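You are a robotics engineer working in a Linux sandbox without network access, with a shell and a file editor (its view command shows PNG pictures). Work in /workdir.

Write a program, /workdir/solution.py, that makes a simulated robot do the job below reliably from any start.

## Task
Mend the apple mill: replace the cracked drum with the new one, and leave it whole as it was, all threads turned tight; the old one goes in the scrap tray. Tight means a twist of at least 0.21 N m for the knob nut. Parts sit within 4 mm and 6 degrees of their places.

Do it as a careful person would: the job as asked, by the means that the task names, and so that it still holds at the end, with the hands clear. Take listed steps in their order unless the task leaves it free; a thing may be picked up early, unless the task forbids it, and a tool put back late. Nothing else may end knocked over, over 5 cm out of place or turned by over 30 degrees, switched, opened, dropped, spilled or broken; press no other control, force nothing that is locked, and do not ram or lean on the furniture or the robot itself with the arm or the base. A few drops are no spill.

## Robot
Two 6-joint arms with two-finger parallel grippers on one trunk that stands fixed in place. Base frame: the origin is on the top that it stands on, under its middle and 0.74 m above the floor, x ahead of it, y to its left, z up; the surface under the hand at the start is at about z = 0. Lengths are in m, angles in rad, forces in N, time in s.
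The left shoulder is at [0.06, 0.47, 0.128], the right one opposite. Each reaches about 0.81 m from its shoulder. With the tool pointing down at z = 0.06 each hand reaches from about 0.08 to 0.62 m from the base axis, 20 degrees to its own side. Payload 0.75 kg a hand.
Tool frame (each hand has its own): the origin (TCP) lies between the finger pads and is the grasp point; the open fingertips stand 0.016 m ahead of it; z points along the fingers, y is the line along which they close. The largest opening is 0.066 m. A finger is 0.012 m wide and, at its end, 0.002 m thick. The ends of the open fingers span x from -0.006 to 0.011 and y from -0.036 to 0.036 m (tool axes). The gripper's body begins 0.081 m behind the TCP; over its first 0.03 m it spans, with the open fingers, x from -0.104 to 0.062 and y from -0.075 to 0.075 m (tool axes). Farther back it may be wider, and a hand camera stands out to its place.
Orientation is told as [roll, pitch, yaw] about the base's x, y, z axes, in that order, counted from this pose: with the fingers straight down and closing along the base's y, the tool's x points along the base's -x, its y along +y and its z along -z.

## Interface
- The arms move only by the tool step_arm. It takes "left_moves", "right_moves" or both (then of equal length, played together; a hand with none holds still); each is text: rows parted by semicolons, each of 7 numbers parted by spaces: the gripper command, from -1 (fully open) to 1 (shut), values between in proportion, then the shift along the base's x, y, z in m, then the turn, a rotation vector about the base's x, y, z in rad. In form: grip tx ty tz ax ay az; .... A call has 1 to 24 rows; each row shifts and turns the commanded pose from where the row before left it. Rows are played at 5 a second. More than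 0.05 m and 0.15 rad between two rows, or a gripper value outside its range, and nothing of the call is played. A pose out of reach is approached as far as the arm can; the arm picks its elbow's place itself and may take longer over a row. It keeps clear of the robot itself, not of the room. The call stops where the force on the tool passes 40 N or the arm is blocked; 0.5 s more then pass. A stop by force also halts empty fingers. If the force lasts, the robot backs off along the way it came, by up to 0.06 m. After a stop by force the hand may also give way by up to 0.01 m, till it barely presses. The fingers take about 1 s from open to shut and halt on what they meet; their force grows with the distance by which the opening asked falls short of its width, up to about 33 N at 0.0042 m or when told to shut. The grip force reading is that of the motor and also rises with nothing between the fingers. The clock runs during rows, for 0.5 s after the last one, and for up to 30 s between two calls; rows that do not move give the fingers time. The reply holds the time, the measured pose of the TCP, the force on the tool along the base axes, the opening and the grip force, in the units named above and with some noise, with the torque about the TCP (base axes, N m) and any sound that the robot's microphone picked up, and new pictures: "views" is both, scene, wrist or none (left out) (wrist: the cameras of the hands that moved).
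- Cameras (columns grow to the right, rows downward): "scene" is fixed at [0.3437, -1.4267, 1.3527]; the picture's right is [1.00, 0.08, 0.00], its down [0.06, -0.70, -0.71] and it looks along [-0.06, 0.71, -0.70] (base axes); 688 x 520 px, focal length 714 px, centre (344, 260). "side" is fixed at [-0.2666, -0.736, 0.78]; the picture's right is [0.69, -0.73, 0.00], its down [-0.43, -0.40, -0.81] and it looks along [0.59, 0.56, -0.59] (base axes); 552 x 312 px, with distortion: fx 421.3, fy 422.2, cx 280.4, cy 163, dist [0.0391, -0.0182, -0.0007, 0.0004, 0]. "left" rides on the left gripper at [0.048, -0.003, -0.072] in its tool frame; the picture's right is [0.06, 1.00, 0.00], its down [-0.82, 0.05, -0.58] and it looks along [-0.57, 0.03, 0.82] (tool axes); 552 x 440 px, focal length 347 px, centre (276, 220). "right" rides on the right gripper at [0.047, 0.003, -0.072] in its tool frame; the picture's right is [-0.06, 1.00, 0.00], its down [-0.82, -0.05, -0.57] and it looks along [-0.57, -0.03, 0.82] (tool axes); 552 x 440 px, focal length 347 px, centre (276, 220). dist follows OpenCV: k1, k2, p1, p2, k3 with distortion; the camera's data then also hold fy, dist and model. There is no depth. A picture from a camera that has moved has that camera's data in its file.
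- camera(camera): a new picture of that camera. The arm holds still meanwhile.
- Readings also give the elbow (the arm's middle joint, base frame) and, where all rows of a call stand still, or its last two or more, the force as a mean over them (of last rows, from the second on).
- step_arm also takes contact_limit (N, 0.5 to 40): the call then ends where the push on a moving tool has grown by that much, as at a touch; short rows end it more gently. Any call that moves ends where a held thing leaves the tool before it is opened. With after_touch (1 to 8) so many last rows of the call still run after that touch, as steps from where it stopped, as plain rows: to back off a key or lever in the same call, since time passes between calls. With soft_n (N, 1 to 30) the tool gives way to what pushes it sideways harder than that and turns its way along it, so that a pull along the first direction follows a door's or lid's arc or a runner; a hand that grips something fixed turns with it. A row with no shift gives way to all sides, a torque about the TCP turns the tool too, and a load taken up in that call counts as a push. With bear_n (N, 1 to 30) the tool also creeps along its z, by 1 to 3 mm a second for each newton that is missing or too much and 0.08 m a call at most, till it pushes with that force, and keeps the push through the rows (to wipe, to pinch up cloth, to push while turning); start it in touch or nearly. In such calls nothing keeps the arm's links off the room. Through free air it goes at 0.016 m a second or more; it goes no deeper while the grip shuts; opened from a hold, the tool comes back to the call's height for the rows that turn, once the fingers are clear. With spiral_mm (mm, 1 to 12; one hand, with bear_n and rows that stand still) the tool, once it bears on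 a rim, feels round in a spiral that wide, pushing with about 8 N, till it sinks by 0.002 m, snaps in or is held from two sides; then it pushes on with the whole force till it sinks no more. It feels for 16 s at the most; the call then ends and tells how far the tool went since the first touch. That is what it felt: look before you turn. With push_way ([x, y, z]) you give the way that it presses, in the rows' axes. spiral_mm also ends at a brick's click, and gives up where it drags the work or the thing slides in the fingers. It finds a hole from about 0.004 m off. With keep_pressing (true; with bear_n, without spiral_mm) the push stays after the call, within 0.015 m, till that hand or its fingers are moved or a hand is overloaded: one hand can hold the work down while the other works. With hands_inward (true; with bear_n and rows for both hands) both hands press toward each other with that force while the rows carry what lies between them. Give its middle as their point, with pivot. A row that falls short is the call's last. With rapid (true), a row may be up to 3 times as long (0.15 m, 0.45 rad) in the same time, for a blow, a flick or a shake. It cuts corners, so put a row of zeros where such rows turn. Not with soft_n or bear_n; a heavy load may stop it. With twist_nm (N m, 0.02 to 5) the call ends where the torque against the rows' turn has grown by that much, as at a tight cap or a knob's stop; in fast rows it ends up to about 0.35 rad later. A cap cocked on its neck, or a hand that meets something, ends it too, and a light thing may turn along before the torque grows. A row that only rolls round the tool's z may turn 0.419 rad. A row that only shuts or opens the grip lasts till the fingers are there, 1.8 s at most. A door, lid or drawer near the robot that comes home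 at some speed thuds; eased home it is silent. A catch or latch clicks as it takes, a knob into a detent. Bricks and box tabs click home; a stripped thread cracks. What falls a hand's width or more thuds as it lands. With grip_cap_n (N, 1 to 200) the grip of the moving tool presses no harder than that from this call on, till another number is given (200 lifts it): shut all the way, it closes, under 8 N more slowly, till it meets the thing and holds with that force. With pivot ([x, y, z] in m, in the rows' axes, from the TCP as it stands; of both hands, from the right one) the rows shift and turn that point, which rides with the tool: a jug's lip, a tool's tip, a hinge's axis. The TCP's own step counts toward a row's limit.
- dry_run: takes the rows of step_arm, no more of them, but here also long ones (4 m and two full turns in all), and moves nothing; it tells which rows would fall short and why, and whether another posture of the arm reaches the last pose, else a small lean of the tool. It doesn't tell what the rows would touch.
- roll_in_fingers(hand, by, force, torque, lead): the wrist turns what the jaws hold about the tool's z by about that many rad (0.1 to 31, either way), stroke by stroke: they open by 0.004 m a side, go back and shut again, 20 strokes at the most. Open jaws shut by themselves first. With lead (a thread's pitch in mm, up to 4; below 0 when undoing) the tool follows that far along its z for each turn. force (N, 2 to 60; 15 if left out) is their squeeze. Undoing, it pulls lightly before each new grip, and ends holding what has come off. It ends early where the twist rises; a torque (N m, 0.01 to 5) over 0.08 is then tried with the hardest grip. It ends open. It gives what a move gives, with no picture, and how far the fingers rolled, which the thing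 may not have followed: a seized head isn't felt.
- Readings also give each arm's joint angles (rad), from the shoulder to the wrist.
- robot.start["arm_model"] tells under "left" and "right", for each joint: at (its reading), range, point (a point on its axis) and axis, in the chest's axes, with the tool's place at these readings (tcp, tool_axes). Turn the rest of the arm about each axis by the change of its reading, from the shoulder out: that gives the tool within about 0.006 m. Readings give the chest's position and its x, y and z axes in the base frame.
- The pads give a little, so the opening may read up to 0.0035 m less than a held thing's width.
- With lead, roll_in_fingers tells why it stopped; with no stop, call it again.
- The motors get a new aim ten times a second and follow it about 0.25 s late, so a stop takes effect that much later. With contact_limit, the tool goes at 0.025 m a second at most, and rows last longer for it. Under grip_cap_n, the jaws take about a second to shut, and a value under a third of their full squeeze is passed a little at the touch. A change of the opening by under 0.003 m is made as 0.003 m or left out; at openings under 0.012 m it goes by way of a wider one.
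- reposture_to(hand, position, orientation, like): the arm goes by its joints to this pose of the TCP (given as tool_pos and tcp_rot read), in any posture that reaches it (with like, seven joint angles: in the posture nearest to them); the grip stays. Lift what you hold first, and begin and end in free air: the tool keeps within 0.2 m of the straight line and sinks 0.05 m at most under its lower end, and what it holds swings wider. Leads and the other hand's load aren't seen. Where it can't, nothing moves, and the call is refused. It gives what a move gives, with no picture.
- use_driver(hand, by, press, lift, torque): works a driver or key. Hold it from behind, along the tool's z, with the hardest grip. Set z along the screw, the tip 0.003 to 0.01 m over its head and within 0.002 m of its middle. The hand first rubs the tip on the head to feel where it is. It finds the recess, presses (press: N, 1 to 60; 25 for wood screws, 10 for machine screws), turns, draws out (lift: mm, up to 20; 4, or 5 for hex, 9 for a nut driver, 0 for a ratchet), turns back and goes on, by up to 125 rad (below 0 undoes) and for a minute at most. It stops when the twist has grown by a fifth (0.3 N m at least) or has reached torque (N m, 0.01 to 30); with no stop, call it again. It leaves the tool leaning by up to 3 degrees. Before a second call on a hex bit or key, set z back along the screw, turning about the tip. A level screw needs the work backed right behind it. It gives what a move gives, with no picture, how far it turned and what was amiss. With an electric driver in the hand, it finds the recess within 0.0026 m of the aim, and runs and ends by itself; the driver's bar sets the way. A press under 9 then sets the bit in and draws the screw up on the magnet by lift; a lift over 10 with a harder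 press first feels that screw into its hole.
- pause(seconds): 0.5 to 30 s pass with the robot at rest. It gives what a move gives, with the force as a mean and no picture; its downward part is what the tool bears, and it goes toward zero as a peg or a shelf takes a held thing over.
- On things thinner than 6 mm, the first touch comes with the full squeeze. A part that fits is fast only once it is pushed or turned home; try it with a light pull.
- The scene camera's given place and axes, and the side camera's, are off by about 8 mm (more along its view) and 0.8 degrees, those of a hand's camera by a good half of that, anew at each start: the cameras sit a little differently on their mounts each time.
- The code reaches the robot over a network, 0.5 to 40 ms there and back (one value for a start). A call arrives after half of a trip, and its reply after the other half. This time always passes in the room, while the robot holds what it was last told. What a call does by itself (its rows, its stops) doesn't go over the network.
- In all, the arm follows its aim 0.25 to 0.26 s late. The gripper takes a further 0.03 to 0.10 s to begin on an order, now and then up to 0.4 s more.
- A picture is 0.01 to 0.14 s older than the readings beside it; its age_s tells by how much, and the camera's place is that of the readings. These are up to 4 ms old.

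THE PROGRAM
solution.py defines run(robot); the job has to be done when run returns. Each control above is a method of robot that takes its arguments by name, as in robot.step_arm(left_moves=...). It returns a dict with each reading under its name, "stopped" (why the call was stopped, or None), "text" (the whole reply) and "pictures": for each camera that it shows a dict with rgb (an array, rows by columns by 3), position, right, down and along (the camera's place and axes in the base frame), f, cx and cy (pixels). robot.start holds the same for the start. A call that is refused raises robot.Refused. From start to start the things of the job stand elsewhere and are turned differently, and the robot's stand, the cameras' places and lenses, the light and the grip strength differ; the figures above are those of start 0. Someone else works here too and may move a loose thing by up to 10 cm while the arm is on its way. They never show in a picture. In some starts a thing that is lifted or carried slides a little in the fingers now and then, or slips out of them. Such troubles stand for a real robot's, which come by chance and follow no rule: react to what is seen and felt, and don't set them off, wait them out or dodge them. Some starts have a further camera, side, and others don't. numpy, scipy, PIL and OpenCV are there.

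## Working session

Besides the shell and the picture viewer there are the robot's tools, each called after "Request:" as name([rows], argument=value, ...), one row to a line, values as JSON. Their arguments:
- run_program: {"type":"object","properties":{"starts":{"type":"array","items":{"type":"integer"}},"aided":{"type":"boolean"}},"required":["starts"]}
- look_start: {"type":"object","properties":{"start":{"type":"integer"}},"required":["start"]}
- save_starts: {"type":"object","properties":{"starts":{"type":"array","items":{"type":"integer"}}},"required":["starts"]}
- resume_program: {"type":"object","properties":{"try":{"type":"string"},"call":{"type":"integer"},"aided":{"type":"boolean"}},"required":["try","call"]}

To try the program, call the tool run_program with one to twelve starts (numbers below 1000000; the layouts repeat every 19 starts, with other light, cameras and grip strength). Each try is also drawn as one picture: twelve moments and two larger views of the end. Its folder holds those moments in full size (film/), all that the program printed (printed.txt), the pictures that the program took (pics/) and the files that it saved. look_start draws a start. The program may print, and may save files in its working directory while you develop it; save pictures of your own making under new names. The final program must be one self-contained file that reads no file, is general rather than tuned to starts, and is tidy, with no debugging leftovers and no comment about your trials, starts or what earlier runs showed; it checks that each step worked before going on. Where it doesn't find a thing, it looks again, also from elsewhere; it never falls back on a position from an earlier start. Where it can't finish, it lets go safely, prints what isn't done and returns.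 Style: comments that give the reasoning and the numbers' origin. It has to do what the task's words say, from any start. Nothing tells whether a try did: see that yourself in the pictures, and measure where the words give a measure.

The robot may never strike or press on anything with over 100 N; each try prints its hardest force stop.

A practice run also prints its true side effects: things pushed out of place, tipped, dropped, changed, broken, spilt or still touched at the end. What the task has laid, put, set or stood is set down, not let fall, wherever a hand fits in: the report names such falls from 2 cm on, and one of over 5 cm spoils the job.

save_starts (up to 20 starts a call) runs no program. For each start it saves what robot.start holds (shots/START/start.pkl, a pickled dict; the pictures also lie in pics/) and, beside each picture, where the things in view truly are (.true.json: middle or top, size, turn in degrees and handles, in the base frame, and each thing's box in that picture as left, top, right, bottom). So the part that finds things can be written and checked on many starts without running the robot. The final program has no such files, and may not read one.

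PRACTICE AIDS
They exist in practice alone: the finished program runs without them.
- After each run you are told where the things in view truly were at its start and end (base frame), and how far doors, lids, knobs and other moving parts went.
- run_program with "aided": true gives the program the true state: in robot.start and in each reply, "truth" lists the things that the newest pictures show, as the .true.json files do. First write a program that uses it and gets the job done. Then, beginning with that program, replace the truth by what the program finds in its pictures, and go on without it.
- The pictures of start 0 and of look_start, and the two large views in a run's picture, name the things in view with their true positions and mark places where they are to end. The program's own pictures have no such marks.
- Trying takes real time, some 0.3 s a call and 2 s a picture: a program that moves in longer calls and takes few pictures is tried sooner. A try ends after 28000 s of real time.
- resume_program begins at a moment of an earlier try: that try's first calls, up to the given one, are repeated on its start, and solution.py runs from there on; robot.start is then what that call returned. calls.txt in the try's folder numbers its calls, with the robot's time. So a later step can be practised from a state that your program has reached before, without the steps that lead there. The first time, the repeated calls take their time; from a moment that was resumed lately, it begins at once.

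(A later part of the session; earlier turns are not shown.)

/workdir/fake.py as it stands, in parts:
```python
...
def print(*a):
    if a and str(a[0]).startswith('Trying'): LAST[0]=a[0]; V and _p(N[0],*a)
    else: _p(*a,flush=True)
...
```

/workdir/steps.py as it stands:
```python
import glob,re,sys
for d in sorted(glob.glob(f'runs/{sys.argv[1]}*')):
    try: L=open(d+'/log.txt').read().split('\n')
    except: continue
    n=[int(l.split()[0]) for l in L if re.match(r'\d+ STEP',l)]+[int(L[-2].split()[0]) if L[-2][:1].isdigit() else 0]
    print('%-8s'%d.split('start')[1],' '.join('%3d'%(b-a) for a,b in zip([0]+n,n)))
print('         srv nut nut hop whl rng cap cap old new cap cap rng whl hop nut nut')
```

View /workdir/start0/pics/000_scene.png

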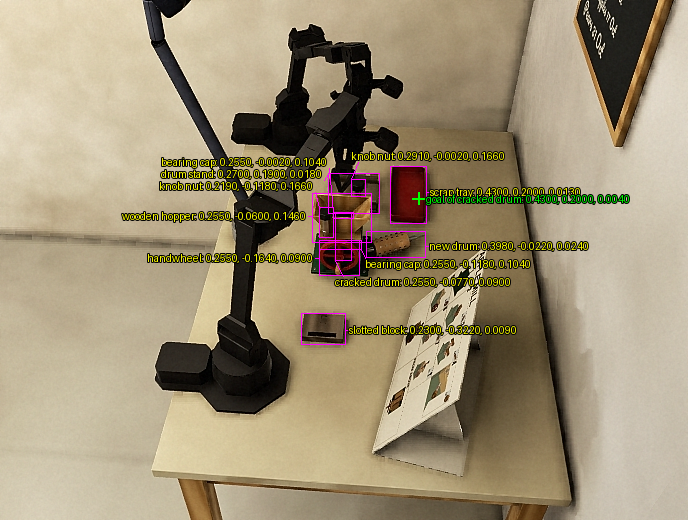

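```bash
cd /workdir; python3 steps.py 036; python3 steps.py 037; for s in 13 0; do echo == $s; awk '/STEP 3 /,/STEP 4 /' runs/037_start$s/log.txt | cut -c1-190 | awk '/choose handwheel -> slotted/{c++} c>=2' | head -60; done
```

```text
1         56
10        55  83  72  29  58  36  32  25  49  41  64  54  50  45  39  85  92
11        65  89  75  31  50  39  30  28  52  48  46  57  49  57  56 -772
12        57  78  74  27 136  43  28  33  43  43  76  56  51  40  42  88  94
13        58
2         60  69  77  26  50  31  32  31  44  37  48  68  48  41  47  82  72
3         57  78  77  27 105  41  34  27  39  38  42  59  40  54  66  94  92
4         59  71  73  31  41  35  28  25  50  38 110  65  46  40  57  85  82
5         56  82  73  28 102  35  32  27  45  55  44  46  52  46  46  89  94
6         55  81  73  25  45  32  32  33  96  47  72  59 -650
7         54  74  75  29  50  42  34  29  35  46  52  56  35  45  38  81  85
9         57
         srv nut nut hop whl rng cap cap old new cap cap rng whl hop nut nut
0         59  75  71  37  51  43  31  28  33  42  50  42  38  31  35  79  81  10
1         55  78  74  32  79  28  61  30  46  43  41  41  82  38  34  76  72  11
13        58  75  74  38 111  41  31  28  38  35  48  39  38  42  38  95  99  10
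14        56  81  79  30  57 -303
15        58  86  79  33  52  38  76  32  44  31  67  51  46  35  68  93  79  11
16        57  79  77  27  51  33  32  33  47  39  42  50  47  30  39  87  93  11
17        58  78  72  34  40  32  34  29  52  44  39  41  36  48  49 -686
18        56  77  74  31  61  28  31  28  43  35  61  48  39  36  59  87  74  10
8         58  75  74  35  63  31  34  37  40  41  50  41  47  36  33  77  76  10
9         58  73  78  34  49  34  37  33  50  76 -522
         srv nut nut hop whl rng cap cap old new cap cap rng whl hop nut nut
== 13
262  choose handwheel -> slotted block right from [-13.9 -119.1 135.6 -179.9 0.4 180.0] e0.0 to [-37.5 -291.3 101.4 -180.0 0.6 179.9] e0.2 0.0s
266   went r [-37.9 -291.2 139.6 -180.0 0.6 179.9] miss [-0.0 -2.0 -0.2 -0.4 0.0 -0.1]
267   held handwheel ok 0.83/138 0.83  d [0.2 -0.1 0.0 0.2 -1.6 0.1] err [-0.1 0.3 0.9] y-88.0 t90 
267   see slotted block ok 0.53/38 0.52  d [-0.8 1.3 0.3 0.1 0.7 -0.2] err [0.4 -0.5 0.4] y-90.0 t0 
271   held handwheel ok 0.74/124 0.74  d [0.3 0.0 -0.3 -0.0 -0.6 -0.0] err [-0.2 -1.1 0.7] y99.0 t106 
271   see slotted block ok 0.80/78 0.58  d [0.3 -1.1 -0.2 -0.2 -0.0 0.4] err [0.7 -1.6 0.2] y-90.0 t0 
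274   held handwheel ok 0.76/126 0.76  d [0.0 -0.0 0.0 0.0 -0.0 0.0] err [-0.6 -0.9 1.2] y101.0 t105 
274   see slotted block ok 0.83/79 0.82  d [0.1 0.2 0.2 -0.0 -0.0 -0.1] err [0.8 -1.3 0.4] y-90.0 t0 
275   push miss [-0.8 -0.3 -0.1 -0.1 -0.0 -0.1] F [-0.1 -1.2 4.2]
276   push miss [0.2 1.5 0.9 0.2 -0.2 0.0] F [0.4 0.6 3.6]
277   push miss [4.1 1.2 6.1 0.9 -1.0 -0.4] F [-5.1 -6.6 13.4]
278   push miss [3.4 3.5 5.7 1.0 -0.9 -0.1] F [-4.4 -2.5 13.2]
279   held handwheel ok 0.32/55 0.75 WIDE d [3.8 -1.7 -10.4 2.1 1.6 1.4] err [-1.0 0.2 1.4] y-166.0 t89 
279   see slotted block ok 0.60/56 0.61  d [-0.2 0.7 0.6 0.2 0.1 0.0] err [0.6 -0.6 1.0] y-90.0 t0 
279 PRINT Trying again: the handwheel does not go into the slot.
280   push miss [0.2 -0.5 -1.2 -0.1 0.0 0.1] F [0.2 0.9 -6.9]
280  choose handwheel -> slotted block right from [-30.9 -288.0 109.9 179.1 -1.2 -179.9] e0.1 to [-32.3 -290.1 91.8 177.6 -0.6 -178.5] e0.3 0.0s
283   went r [-32.3 -290.2 130.0 177.6 -0.6 -178.5] miss [1.2 0.1 1.2 0.2 0.0 -0.2]
284   held handwheel ok 0.78/126 0.79  d [-0.5 0.3 -0.3 -0.4 0.8 -0.2] err [-0.8 -0.0 1.2] y164.0 t91 
284   see slotted block ok 0.48/36 0.48  d [-0.1 -0.4 -0.2 -0.1 0.0 -0.2] err [0.5 -1.0 0.8] y-90.0 t0 
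286   held handwheel ok 0.70/115 0.75  d [0.5 0.0 -0.2 -0.0 -1.0 -0.1] err [-0.7 -0.6 1.4] y99.0 t105 
286   see slotted block ok 0.81/88 0.65  d [0.4 -0.2 -0.5 -0.1 -0.1 0.3] err [0.9 -1.2 0.3] y-90.0 t0 
287   push miss [-0.4 -0.1 -0.1 0.2 0.1 -0.1] F [0.1 -0.8 2.7]
288   push miss [1.3 0.5 0.5 0.3 0.0 0.0] F [-0.1 -0.4 6.0]
289   push miss [3.8 -0.3 4.7 0.5 -0.6 -0.3] F [-3.2 -4.3 11.1]
290   push miss [4.1 3.3 8.3 1.4 -1.3 -0.3] F [-6.0 -5.1 21.3]
291   held handwheel ok 0.41/66 0.71 WIDE d [3.2 -1.0 -7.3 1.5 3.2 -0.2] err [-0.5 -0.2 0.8] y-179.0 t90 
291   see slotted block ok 0.62/66 0.62  d [-0.4 0.4 0.4 0.2 -0.1 -0.1] err [0.5 -0.8 0.7] y-90.0 t0 
291 PRINT Trying again: the handwheel does not go into the slot.
292   push miss [-0.7 -0.2 -0.8 -0.3 0.4 0.2] F [1.2 1.2 -6.7]
292  choose handwheel -> slotted block right from [-28.6 -287.6 102.0 177.1 0.3 -178.8] e0.2 to [-23.5 -289.8 84.1 176.3 -12.4 -179.1] e0.3 0.0s
295   went r [-23.5 -289.9 122.3 176.3 -12.4 -179.1] miss [0.2 -0.3 0.4 -0.1 0.2 -0.3]
296   held handwheel ok 0.80/124 0.81  d [-0.7 -0.0 -0.0 -0.1 1.5 0.2] err [0.1 0.1 1.8] y179.0 t90 
296   see slotted block ok 0.69/64 0.69  d [0.7 0.1 -0.4 -0.1 -0.1 -0.0] err [1.2 -0.7 0.3] y-90.0 t0 
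301   held handwheel ok 0.71/111 0.72  d [0.5 -0.0 -0.1 0.1 -0.9 -0.1] err [0.4 -1.4 1.0] y138.0 t105 
301   see slotted block ok 0.83/108 0.83  d [0.2 -0.8 -0.4 -0.1 0.1 0.1] err [1.4 -1.4 -0.1] y-90.0 t0 
307   held handwheel ok 0.71/110 0.73  d [-0.1 0.0 -0.0 -0.0 0.3 0.0] err [-0.2 -1.0 1.2] y140.0 t105 
307   see slotted block ok 0.85/107 0.85  d [-0.0 0.0 -0.2 0.2 0.1 0.0] err [1.4 -1.4 -0.3] y-90.0 t0 
310   held handwheel ok 0.70/110 0.70  d [0.1 -0.0 -0.0 0.0 -0.2 -0.0] err [0.3 -1.4 1.0] y139.0 t106 
310   see slotted block ok 0.88/110 0.88  d [-0.2 0.1 0.1 -0.0 0.1 0.0] err [1.2 -1.3 -0.2] y-90.0 t0 
311   push miss [-0.8 0.2 0.8 0.1 -0.0 -0.1] F [-1.2 -2.4 5.7]
312   push miss [-0.4 1.2 1.2 0.2 -0.1 0.1] F [0.2 0.8 5.7]
313   push miss [1.7 -0.5 5.6 0.6 -0.7 -0.5] F [-6.0 -6.9 22.7]
314    !! step_arm stopped in row 13 (right hand): the force on the tool passed its limit at 42 N (the readings are from after the stop); the commanded pose is now the measured one stopped i
315 PRINT Trying again: the right arm stopped: stopped in row 13 (right hand): the force on the tool passed its limit at 42 N (the readings are from after the stop); the commanded pose is no
316   push miss [-0.0 -0.1 -0.3 -0.2 0.2 0.0] F [1.0 0.2 -7.0]
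316  inspect slotted block
320   went r [-78.3 -271.1 124.2 -158.9 11.5 141.8] miss [-0.1 -1.1 0.4 0.1 0.2 -0.5]
321   see slotted block ok 0.78/121 0.79  d [-0.5 1.0 0.1 -0.3 -0.2 -0.1] err [0.8 -0.2 -0.1] y-90.0 t0 
321  inspect knob nut
325   went r [-126.7 -178.0 132.5 -158.9 11.5 -128.2] miss [-1.6 1.3 -1.0 -0.0 -0.0 -0.0]
326   see knob nut ok 0.55/69 0.56  d [-0.5 -0.3 0.6 -0.2 -0.5 -0.2] err [-0.3 -0.9 2.1] y-90.0 t0 
326  choose handwheel -> slotted block right from [-128.3 -176.7 131.5 -158.9 11.5 -128.2] e0.9 to [-23.9 -288.6 83.4 176.7 -11.7 -179.1] e0.3 0.0s
330   went r [-24.0 -288.5 121.6 176.7 -11.7 -179.1] miss [1.7 -1.7 -1.0 -0.0 -0.2 -0.4]
331   held handwheel ok 0.76/116 0.75  d [0.9 0.5 -0.5 -0.7 2.1 -0.2] err [0.3 -0.6 0.5] y178.0 t91 
331   see slotted block ok 0.64/52 0.65  d [0.4 -0.5 0.5 0.4 0.0 0.0] err [1.1 -0.8 0.4] y-90.0 t0 
338   held handwheel ok 0.71/111 0.73  d [0.1 0.1 -0.6 -0.1 0.3 -0.0] err [0.4 -1.0 1.4] y139.0 t106 
338   see slotted block ok 0.82/85 0.82  d [-0.2 -0.7 -0.4 -0.2 0.1 -0.0] err [0.9 -1.5 -0.1] y-90.0 t0 
344   held handwheel ok 0.72/109 0.70  d [0.0 -0.0 0.2 -0.0 -0.3 0.0] err [0.5 -1.2 0.7] y139.0 t105 
344   see slotted block ok 0.86/85 0.86  d [0.2 0.1 0.1 0.0 0.0 -0.1] err [1.1 -1.5 0.1] y-90.0 t0 
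== 0
266  choose handwheel -> slotted block right from [12.2 -117.7 133.6 179.6 -0.2 -0.2] e0.0 to [-12.4 -290.4 100.3 -179.9 -0.6 -0.1] e0.3 0.0s
270   went r [-12.8 -290.5 138.5 -179.9 -0.6 -0.1] miss [2.0 0.7 -1.0 -0.4 0.6 0.1]
271   held handwheel ok 0.84/147 0.83  d [0.3 -0.5 -0.8 0.8 -1.0 0.4] err [-0.8 -0.5 0.5] y105.0 t91 
271   see slotted block ok 0.63/78 0.64  d [-0.6 -0.4 0.2 0.0 0.1 -0.5] err [-0.3 -1.1 -0.1] y-90.0 t0 
274   held handwheel ok 0.72/128 0.73  d [0.0 0.0 -0.0 -0.0 0.2 0.1] err [-0.1 -0.9 0.1] y85.0 t106 
274   see slotted block ok 0.80/101 0.83  d [0.9 -0.9 0.3 -0.3 0.1 0.7] err [0.6 -1.9 0.2] y-90.0 t0 
277   held handwheel ok 0.73/130 0.74  d [0.0 0.0 -0.0 0.0 -0.1 -0.0] err [0.5 -1.5 0.5] y87.0 t105 
277   see slotted block ok 0.81/105 0.82  d [-0.3 0.3 -0.8 0.3 -0.3 -0.3] err [0.3 -1.7 -0.6] y-90.0 t0 
283   held handwheel ok 0.73/130 0.75  d [0.0 0.0 0.0 -0.0 0.1 -0.0] err [-0.3 -1.3 0.8] y85.0 t106 
283   see slotted block ok 0.81/99 0.81  d [0.3 -0.5 0.7 -0.3 0.5 0.4] err [0.6 -2.1 0.2] y-90.0 t0 
284   push miss [-0.3 -0.2 -0.4 0.1 -0.1 -0.2] F [-0.6 0.0 2.1]
285   push miss [0.4 0.9 0.2 0.0 -0.1 -0.1] F [1.6 1.5 0.2]
286   push miss [-1.3 -0.6 -0.8 0.0 0.1 -0.2] F [-5.1 -3.3 -3.9]
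287   push miss [-0.1 -1.3 1.4 0.2 0.0 -0.2] F [-6.2 -5.5 3.1]
288   held handwheel ok 0.78/138 0.78  d [-0.6 0.6 -0.3 -0.7 -1.2 -0.2] err [-0.1 -1.3 1.0] y-103.0 t90 
288   see slotted block ok 0.78/95 0.78  d [-0.1 -2.5 0.9 0.3 0.0 0.3] err [0.5 -1.6 1.0] y-90.0 t0 
293   see handwheel ok 0.79/146 0.81  d [0.6 -0.1 1.1 0.7 0.1 -0.1] err [0.5 -0.4 1.9] y3.0 t90 
293 CHECKPOINT s04
293 STEP 4 spacer ring t 548.3 rss 319
```

```bash
cd /workdir
cat lib.py tv.py | head -50; grep -h "choose knob nut -> mill" runs/03[67]*/log.txt | awk '{print $7, $(NF-7), $(NF-1)}' | sort | paste - - - - | head -30; grep -n "slipped\|left the tool" runs/03[67]*/log.txt | cut -c1-200 | head
```

```text
import glob,os
_d=os.path.dirname(os.path.abspath(__file__))
for _f in sorted(glob.glob(_d+'/src/*.py')): exec(compile(open(_f).read(),_f,'exec'))
np.set_printoptions(precision=2,suppress=True,linewidth=200)
import json,pickle,time
from PIL import Image
def loadpic(path):
    c=json.load(open(path+'.json')); c['rgb']=np.array(Image.open(path+'.png').convert('RGB')); return c
def overlay(view,outs,scale=2,crop=None,gamma=0.7):
    im=(255*(view.rgb/255.)**gamma).astype(np.uint8); im=cv2.resize(im,None,fx=scale,fy=scale,interpolation=cv2.INTER_CUBIC)
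    cols=[(0,255,255),(255,0,255),(0,255,0),(60,60,255),(255,255,255)]
    for k,o in enumerate(outs):
        px=o if isinstance(o,np.ndarray) else o.pixels
        for p in px:
            q=(p+.5)*scale-.5; cv2.circle(im,(int(q[0]*8),int(q[1]*8)),8,cols[k%5],-1,cv2.LINE_AA,3)
    if crop: im=im[int(crop[1]*scale):int(crop[3]*scale),int(crop[0]*scale):int(crop[2]*scale)]
    return im

def loadview(run,n,tint=None):
    f=sorted(glob.glob(f'{_d}/runs/{run}/view_{int(n):04d}_*.pkl') or glob.glob(f'{_d}/runs/{run}*/view_{int(n):04d}_*.pkl'))[0]; d=pickle.load(open(f,'rb'))
    rgb=cv2.imdecode(d['png'],1); C=d['camera']
    v=View(dict(rgb=rgb,f=d['f'],cx=d['centre'][0]+.5,cy=d['centre'][1]+.5,position=C[:3,3]/1000,right=C[:3,0],down=C[:3,1],along=C[:3,2]),np.r_[d.get('tint',(0,0)),0][:3] if tint is None else tint); v.camera=C
    v.blind=np.unpackbits(d['blind'])[:v.blind.size].reshape(v.blind.shape)>0; v.d=d; v.name=f.split('/')[-1][5:-4]
    return v
def d6(c): return np.r_[c[:3], c[3:] / DEG]
def label(im,t):
    im=np.ascontiguousarray(im); cv2.putText(im,t,(4,14),0,.5,(0,255,255),1); return im
import sys,glob,pickle,numpy as np
from scipy.spatial.transform import Rotation as Ro
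np.set_printoptions(precision=1,suppress=True,linewidth=200)
run,name,a,b=sys.argv[1],sys.argv[2],int(sys.argv[3]),int(sys.argv[4])
for f in sorted(glob.glob(f'runs/{run}/view_*.pkl')):
    n=int(f.split('_')[-2])
    if a<=n<=b:
        d=pickle.load(open(f,'rb')); T=d['tool']
        print(n,T[:3,3],'z',T[:3,2].round(3).tolist(),'q',d['q'].round(2).tolist(),'op %.1f'%d['opening'],[((np.array(t['centre'])*1000-d['m']).round(0).tolist(),t['yaw'],t.get('tilt')) for t in d['truth'] or [] if name in t['name'] and 'centre' in t])
left [36.0 e0.0	left [36.1 e0.0	right [-35.8 e0.0	right [-35.8 e0.0
right [-36.0 e0.0	right [-36.0 e0.0	right [-36.0 e0.0	right [-36.0 e0.0
right [-36.0 e0.0	right [-36.0 e0.0	right [-36.0 e0.0	right [-36.0 e0.2
right [-36.1 e0.0	right [-36.1 e0.0	right [-36.2 e0.0	right [-36.4 e0.0
right [-36.5 e0.2	right [-36.6 e0.0	right [35.8 e0.8	right [36.0 e0.8
right [36.0 e1.6	right [36.0 e1.6	right [36.0 e2.0	right [36.0 e2.0
right [36.0 e2.1	right [36.0 e2.2	right [36.0 e2.3	right [36.1 e1.9
right [36.1 e2.2	right [36.1 e2.3	right [36.3 e2.0	right [36.4 e2.1
runs/036_start2/log.txt:306:519    !! step_arm stopped in row 5 (right hand): the held thing left the tool; the commanded pose is now the measured one stopped in row 5 (right hand): the held thing lef
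runs/036_start2/log.txt:307:520 PRINT Trying again: the bearing cap has slipped out of the fingers.
runs/037_start1/log.txt:202:358    !! step_arm stopped in row 14 (right hand): the held thing left the tool; the commanded pose is now the measured one stopped in row 14 (right hand): the held thing l
runs/037_start1/log.txt:203:359 PRINT Trying again: the bearing cap has slipped out of the fingers.
runs/037_start13/log.txt:543:845    !! step_arm stopped in row 6 (right hand): the held thing left the tool; the commanded pose is now the measured one stopped in row 6 (right hand): the held thing le
runs/037_start13/log.txt:544:846 PRINT Trying again: the knob nut has slipped out of the fingers.
runs/037_start9/log.txt:295:534    !! step_arm stopped in row 6 (left hand): the held thing left the tool; the commanded pose is now the measured one stopped in row 6 (left hand): the held thing left 
runs/037_start9/log.txt:296:535 PRINT Trying again: the bearing cap has slipped out of the fingers.
```

```bash
cd /workdir; cat > q2.py <<'E'
import pickle,glob,numpy as np,sys
for d in sorted(glob.glob('runs/03[67]_*')):
    best=None
    for f in glob.glob(d+'/view_*.pkl'):
        v=pickle.load(open(f,'rb')); t=v['tool']
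        if np.hypot(t[0,3]-36,t[1,3]-58)<4 and t[2,2]<-.997 and v['opening']<35 and t[2,3]<225:
            if best is None or v['q'][2]<best[0]: best=(v['q'][2],v['q'][4],v['arm'],t[2,3],v['m'])
    if best: print(d,'q2 %.2f q4 %.2f %s z %.1f'%best[:4],best[4].round())
E
python3 q2.py; for s in 1 9 13; do grep -B6 -m1 "left the tool" runs/037_start$s/log.txt | cut -c1-220; done
```

```text
runs/036_start10 q2 1.61 q4 1.52 left z 219.5 [255. 140.   0.]
runs/036_start11 q2 0.97 q4 1.74 left z 217.1 [255. -10.   0.]
runs/036_start12 q2 0.50 q4 1.88 left z 219.2 [255. -60.   0.]
runs/036_start2 q2 0.49 q4 1.96 right z 217.1 [255. -60.   0.]
runs/036_start3 q2 1.22 q4 1.63 left z 217.3 [255.  40.   0.]
runs/036_start4 q2 0.52 q4 1.91 right z 219.7 [255. -60.   0.]
runs/036_start5 q2 1.59 q4 1.55 left z 215.9 [255. 140.   0.]
runs/036_start7 q2 1.19 q4 1.67 left z 216.7 [155. -10.   0.]
runs/037_start0 q2 0.49 q4 1.91 right z 217.4 [255. -60.   0.]
runs/037_start1 q2 0.75 q4 1.84 right z 215.7 [205. -60.   0.]
runs/037_start13 q2 0.45 q4 1.96 right z 219.4 [255. -60.   0.]
runs/037_start15 q2 0.47 q4 1.95 right z 217.7 [255. -60.   0.]
runs/037_start16 q2 1.23 q4 1.64 left z 215.8 [255.  40.   0.]
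runs/037_start18 q2 0.59 q4 1.87 right z 216.0 [255. -60.   0.]
runs/037_start8 q2 0.61 q4 1.86 right z 216.4 [255. -60.   0.]
350   went r [33.9 58.0 174.7 180.0 15.0 0.0] miss [0.4 -0.7 1.2 -0.1 -0.1 0.1]
351   mill r ok 0.74/215 jump [-0.3 -0.1 0.8 -0.0 -0.1 0.0]
351   see bearing cap ok 0.79/123 0.00  d [0.7 0.0 0.7 0.2 -0.2 0.0] err [0.6 -0.0 0.7] y-90.0 t0 
354   mill r ok 0.74/240 jump [0.3 0.1 -0.2 0.1 -0.0 0.1]
354   see bearing cap ok 0.80/141 0.00  d [0.2 -0.1 -0.0 -0.1 0.5 0.1] err [0.9 -0.1 0.7] y-90.0 t0 
357   closed 13.7 F 31
358    !! step_arm stopped in row 14 (right hand): the held thing left the tool; the commanded pose is now the measured one stopped in row 14 (right hand): the held thing left the tool; the commanded pose is now the meas
522 STEP 9 bearing cap t 966.2 rss 309
522  choose bearing cap -> mill left from [31.0 458.2 35.0 -179.8 -14.6 89.9] e0.4 to [14.7 58.0 124.7 180.0 -15.0 0.0] e0.4 0.1s
526   went l [31.2 445.6 83.3 -179.8 -14.6 89.9] miss [0.3 0.4 -2.1 0.0 0.0 0.3]
527   see bearing cap ok 0.83/165 0.83  d [0.1 -0.3 0.4 -0.1 -0.0 0.0] err [-0.0 1.1 0.7] y0.0 t0 
530   see bearing cap ok 0.80/194 0.81  d [-0.2 0.4 0.2 0.3 0.2 0.2] err [-0.2 1.4 0.8] y0.0 t0 
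533   closed 13.6 F 33
534    !! step_arm stopped in row 6 (left hand): the held thing left the tool; the commanded pose is now the measured one stopped in row 6 (left hand): the held thing left the tool; the commanded pose is now the measured
832   went r [-142.3 -135.5 123.7 179.8 -0.2 -68.0] miss [1.2 0.7 -0.1 -0.2 -0.0 -0.3]
833   see knob nut ok 0.70/78 0.70  d [1.1 -0.9 -0.8 0.2 -0.1 -0.4] err [0.7 -1.9 1.3] y-90.0 t0 
836   see knob nut ok 0.67/101 0.67  d [0.1 0.2 -0.3 0.1 -0.0 0.3] err [0.8 -1.8 1.0] y-90.0 t0 
843   closed 29.5 F 33
844   push miss [-0.5 -0.9 -0.7 -0.1 0.1 -0.3] F [0.1 0.8 -6.0]
844  choose knob nut -> mill right from [-140.5 -138.3 91.7 -179.9 -0.3 -68.3] e0.0 to [-35.8 -58.5 198.3 180.0 0.0 -67.5] e0.0 0.0s
845    !! step_arm stopped in row 6 (right hand): the held thing left the tool; the commanded pose is now the measured one stopped in row 6 (right hand): the held thing left the tool; the commanded pose is now the measur
```

```bash
cd /workdir; awk '/STEP 5 /,/STEP 6 /' runs/037_start15/log.txt | cut -c1-200 | head -50; python3 an.py 037 no | head -30
```

```text
346 STEP 5 bearing cap t 638.4 rss 321
346  choose bearing cap -> table right from [17.7 58.0 126.0 180.0 0.0 0.0] e0.2 to [187.4 -25.4 36.0 180.0 0.0 -45.0] e0.2 0.3s
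350   went r [17.7 58.0 176.0 180.0 0.0 0.0] miss [1.2 0.1 3.6 0.1 -0.3 -0.0]
351   mill r ok 0.56/213 jump [0.2 0.0 0.4 -0.1 -0.0 0.2]
351   see bearing cap ok 0.53/87 0.00  d [0.4 -0.1 1.0 0.0 -0.2 0.1] err [0.4 -0.1 1.0] y-90.0 t0 
354   mill r ok 0.68/232 jump [-0.1 0.0 0.2 0.1 -0.0 0.1]
354   see bearing cap ok 0.77/143 0.00  d [0.2 -0.0 0.0 0.1 -0.3 0.0] err [0.5 -0.1 1.0] y-90.0 t0 
361   closed 13.7 F 33
362   push miss [-0.9 -0.2 -7.9 -0.3 0.0 0.3] F [-4.3 -8.0 -7.3]
364 PRINT Trying again: the bearing cap does not come free.
366  inspect bearing cap
369   went r [-17.1 28.1 250.4 -180.0 10.0 -120.0] miss [0.5 1.6 0.6 -0.0 -0.1 -0.3]
370   mill r ok 0.54/85 jump [0.2 0.1 0.8 -0.1 -0.2 -0.1]
370   see bearing cap NO 0.37/66 0.46 WIDE d [0.0 0.0 0.0 0.0 0.0 0.0] err [0.6 0.9 16.3] y-88.0 t10 
373   went r [16.3 28.1 250.4 180.0 10.0 -60.0] miss [0.6 -0.6 2.6 0.2 0.0 0.2]
374   mill r ok 0.71/117 jump [0.2 0.3 0.9 -0.1 -0.0 0.0]
374   see bearing cap NO 0.26/44 0.34 WIDE d [0.0 0.0 0.0 0.0 0.0 0.0] err [0.6 0.9 16.3] y-88.0 t10 
374  search bearing cap
378   went r [42.9 -437.2 330.0 -180.0 0.0 179.7] miss [-3.3 -0.3 -1.8 -0.2 0.2 -0.2]
381   went l [-54.2 150.1 309.0 180.0 10.0 120.0] miss [0.8 -0.8 1.7 0.0 0.1 0.1]
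386   went l [47.7 562.7 330.0 -180.0 0.0 179.7] miss [1.3 1.1 0.1 -0.1 -0.1 -0.3]
389   went r [-0.4 -50.6 309.0 -180.0 10.0 -90.0] miss [0.1 0.2 -0.0 0.1 0.0 0.1]
390   find CAP [0.7 58.4 122.3 6.8 -7.0 1.0] 0.22 0.00 0.19 0.00 0.23 0.00 0.24 0.01 0.12 0.00 0.02 0.12 0.70 0.67 0.73 0.71 0.72 0.75 0.68 0.66 0.32 0.63 0.31 0.55 0.09 0.23 0.16 0.17 0.10 0.09 0.09 
390  inspect bearing cap
393   went r [-1.0 23.4 234.2 -180.0 10.0 -90.0] miss [0.1 0.9 0.8 -0.1 -0.0 0.3]
394   mill r ok 0.73/142 jump [0.2 0.1 0.9 -0.1 -0.0 0.1]
394   see bearing cap ok 0.79/129 0.81  d [0.3 -0.1 1.0 0.9 0.0 0.5] err [0.3 0.4 1.1] y-88.0 t10 
394  choose bearing cap -> table right from [14.3 53.9 160.9 -172.3 -7.0 1.4] e0.2 to [187.4 -25.4 36.0 180.0 0.0 -45.0] e0.2 0.2s
397   went r [8.4 47.0 210.0 -172.3 -7.0 1.4] miss [-0.5 0.2 -1.0 0.4 -0.0 0.1]
398   mill r ok 0.60/127 jump [0.0 0.0 0.4 0.0 -0.1 0.1]
398   see bearing cap ok 0.80/131 0.84  d [0.4 -0.2 0.3 -0.1 -0.7 -0.3] err [0.5 0.3 1.4] y-88.0 t10 
401   mill r ok 0.60/89 jump [-0.1 0.5 -0.3 -0.2 0.1 0.2]
401   see bearing cap ok 0.84/158 0.85  d [0.1 0.5 -0.2 -0.2 -0.3 0.1] err [0.6 0.9 1.2] y-88.0 t10 
403   closed 13.7 F 33
404   push miss [-0.8 -1.8 -4.9 -0.6 0.2 0.1] F [1.1 2.7 -7.2]
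404  choose bearing cap -> table right from [13.9 53.2 179.0 -173.3 -7.6 1.3] e0.2 to [187.7 -25.7 35.8 180.0 0.0 -45.0] e0.2 0.0s
408   went r [187.7 -25.7 155.8 180.0 0.0 -45.0] miss [1.0 -3.9 -0.0 -0.1 -0.3 -0.6]
409   held bearing cap ok 0.83/145 0.82  d [-0.4 0.2 0.5 -0.9 -0.1 0.3] err [0.7 -0.2 0.4] y-136.0 t1 
412   went r [187.8 -26.0 61.3 -179.1 -0.1 -44.7] miss [-1.0 1.3 1.6 -0.2 0.2 0.1]
413   held bearing cap ok 0.86/151 0.86  d [0.0 -0.1 0.0 0.1 -0.0 0.0] err [-0.0 0.3 0.6] y-135.0 t1 
415   push miss [-0.7 -0.4 -0.9 -0.2 0.2 -0.1] F [1.3 1.2 0.0]
416   push miss [-0.6 -0.6 0.7 -0.1 0.0 -0.1] F [2.7 3.4 7.8]
417   push miss [-0.2 -0.1 4.6 0.1 -0.1 -0.1] F [2.9 3.7 11.5]
422   see bearing cap ok 0.74/123 0.74  d [0.2 -0.1 0.4 -0.2 -0.0 0.2] err [0.0 -0.0 1.1] y-135.0 t0 
422 CHECKPOINT s06
422 STEP 6 bearing cap t 776.1 rss 321
15/s5  370   see bearing cap NO 0.37/66 0.46 WIDE d [0.0 0.0 0.0 0.0 0.0 0.0] err [0.6 0.9 16.3] y-88.0 t10 
15/s5  374   see bearing cap NO 0.26/44 0.34 WIDE d [0.0 0.0 0.0 0.0 0.0 0.0] err [0.6 0.9 16.3] y-88.0 t10 
17/s14  730   held knob nut NO 0.17/26 0.33 WIDE d [0.0 0.0 0.0 0.0 0.0 0.0] err [-19.6 -10.4 -28.6] y48.0 t18 
17/s14  733   held knob nut NO 0.17/25 0.36 WIDE d [0.0 0.0 0.0 0.0 0.0 0.0] err [-19.7 -11.7 -27.9] y48.0 t18 
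17/s14  742   held knob nut NO 0.17/25 0.40 WIDE d [0.0 0.0 0.0 0.0 0.0 0.0] err [-18.9 -10.7 -28.2] y48.0 t18 
17/s14  745   held knob nut NO 0.17/25 0.41 WIDE d [0.0 0.0 0.0 0.0 0.0 0.0] err [-18.8 -11.3 -27.8] y48.0 t18 
17/s14  754   held knob nut NO 0.16/25 0.35 WIDE d [0.0 0.0 0.0 0.0 0.0 0.0] err [-19.0 -11.4 -28.3] y48.0 t18 
17/s14  757   held knob nut NO 0.18/27 0.36 WIDE d [0.0 0.0 0.0 0.0 0.0 0.0] err [-18.9 -11.0 -28.1] y48.0 t18 
17/s14  767   held knob nut NO 0.18/27 0.35 WIDE d [0.0 0.0 0.0 0.0 0.0 0.0] err [-19.1 -11.3 -27.8] y48.0 t18 
17/s14  770   held knob nut NO 0.18/26 0.37 WIDE d [0.0 0.0 0.0 0.0 0.0 0.0] err [-19.1 -11.5 -28.5] y48.0 t18 
17/s14  779   held knob nut NO 0.17/25 0.34 WIDE d [0.0 0.0 0.0 0.0 0.0 0.0] err [-19.1 -11.7 -28.8] y48.0 t18 
17/s14  782   held knob nut NO 0.19/27 0.37 WIDE d [0.0 0.0 0.0 0.0 0.0 0.0] err [-19.6 -10.9 -27.8] y48.0 t18 
17/s14  791   held knob nut NO 0.17/25 0.39 WIDE d [0.0 0.0 0.0 0.0 0.0 0.0] err [-19.3 -11.1 -28.4] y48.0 t18 
17/s14  794   held knob nut NO 0.16/24 0.33 WIDE d [0.0 0.0 0.0 0.0 0.0 0.0] err [-19.4 -11.8 -28.2] y48.0 t18 
17/s14  804   held knob nut NO 0.18/26 0.37 WIDE d [0.0 0.0 0.0 0.0 0.0 0.0] err [-18.6 -10.6 -28.0] y48.0 t18 
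17/s14  807   held knob nut NO 0.19/28 0.38 WIDE d [0.0 0.0 0.0 0.0 0.0 0.0] err [-18.8 -11.5 -28.6] y48.0 t18 
17/s14  816   held knob nut NO 0.18/26 0.30 WIDE d [0.0 0.0 0.0 0.0 0.0 0.0] err [-19.6 -10.9 -27.8] y48.0 t18 
17/s14  819   held knob nut NO 0.19/27 0.35 WIDE d [0.0 0.0 0.0 0.0 0.0 0.0] err [-19.5 -11.8 -28.8] y48.0 t18 
17/s14  828   held knob nut NO 0.17/25 0.39 WIDE d [0.0 0.0 0.0 0.0 0.0 0.0] err [-19.1 -10.6 -28.7] y47.0 t18 
17/s14  831   held knob nut NO 0.19/27 0.36 WIDE d [0.0 0.0 0.0 0.0 0.0 0.0] err [-19.0 -11.3 -28.7] y48.0 t18 
17/s14  840   held knob nut NO 0.17/25 0.37 WIDE d [0.0 0.0 0.0 0.0 0.0 0.0] err [-19.1 -10.8 -28.6] y47.0 t18 
17/s14  843   held knob nut NO 0.18/27 0.36 WIDE d [0.0 0.0 0.0 0.0 0.0 0.0] err [-18.5 -11.6 -28.6] y48.0 t18 
17/s14  852   held knob nut NO 0.19/27 0.39 WIDE d [0.0 0.0 0.0 0.0 0.0 0.0] err [-18.1 -10.5 -32.1] y47.0 t16 
17/s14  855   held knob nut NO 0.21/29 0.40 WIDE d [0.0 0.0 0.0 0.0 0.0 0.0] err [-17.9 -10.8 -31.6] y47.0 t16 
18/s13  652   see hopper NO 0.03/17 0.05  d [0.0 0.0 0.0 0.0 0.0 0.0] err [-92.5 -4.9 -0.2] y-140.0 t0 
9/s8  481   see new drum NO 0.14/69 0.41 WIDE d [0.0 0.0 0.0 0.0 0.0 0.0] err [-15.4 14.3 0.9] y-135.0 t51 
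9/s8  485   see new drum NO 0.42/194 0.42  d [0.0 0.0 0.0 0.0 0.0 0.0] err [-15.4 14.3 0.9] y-135.0 t51 0.23 0.42 0.22 0.11 0.20 0.26 0.
```

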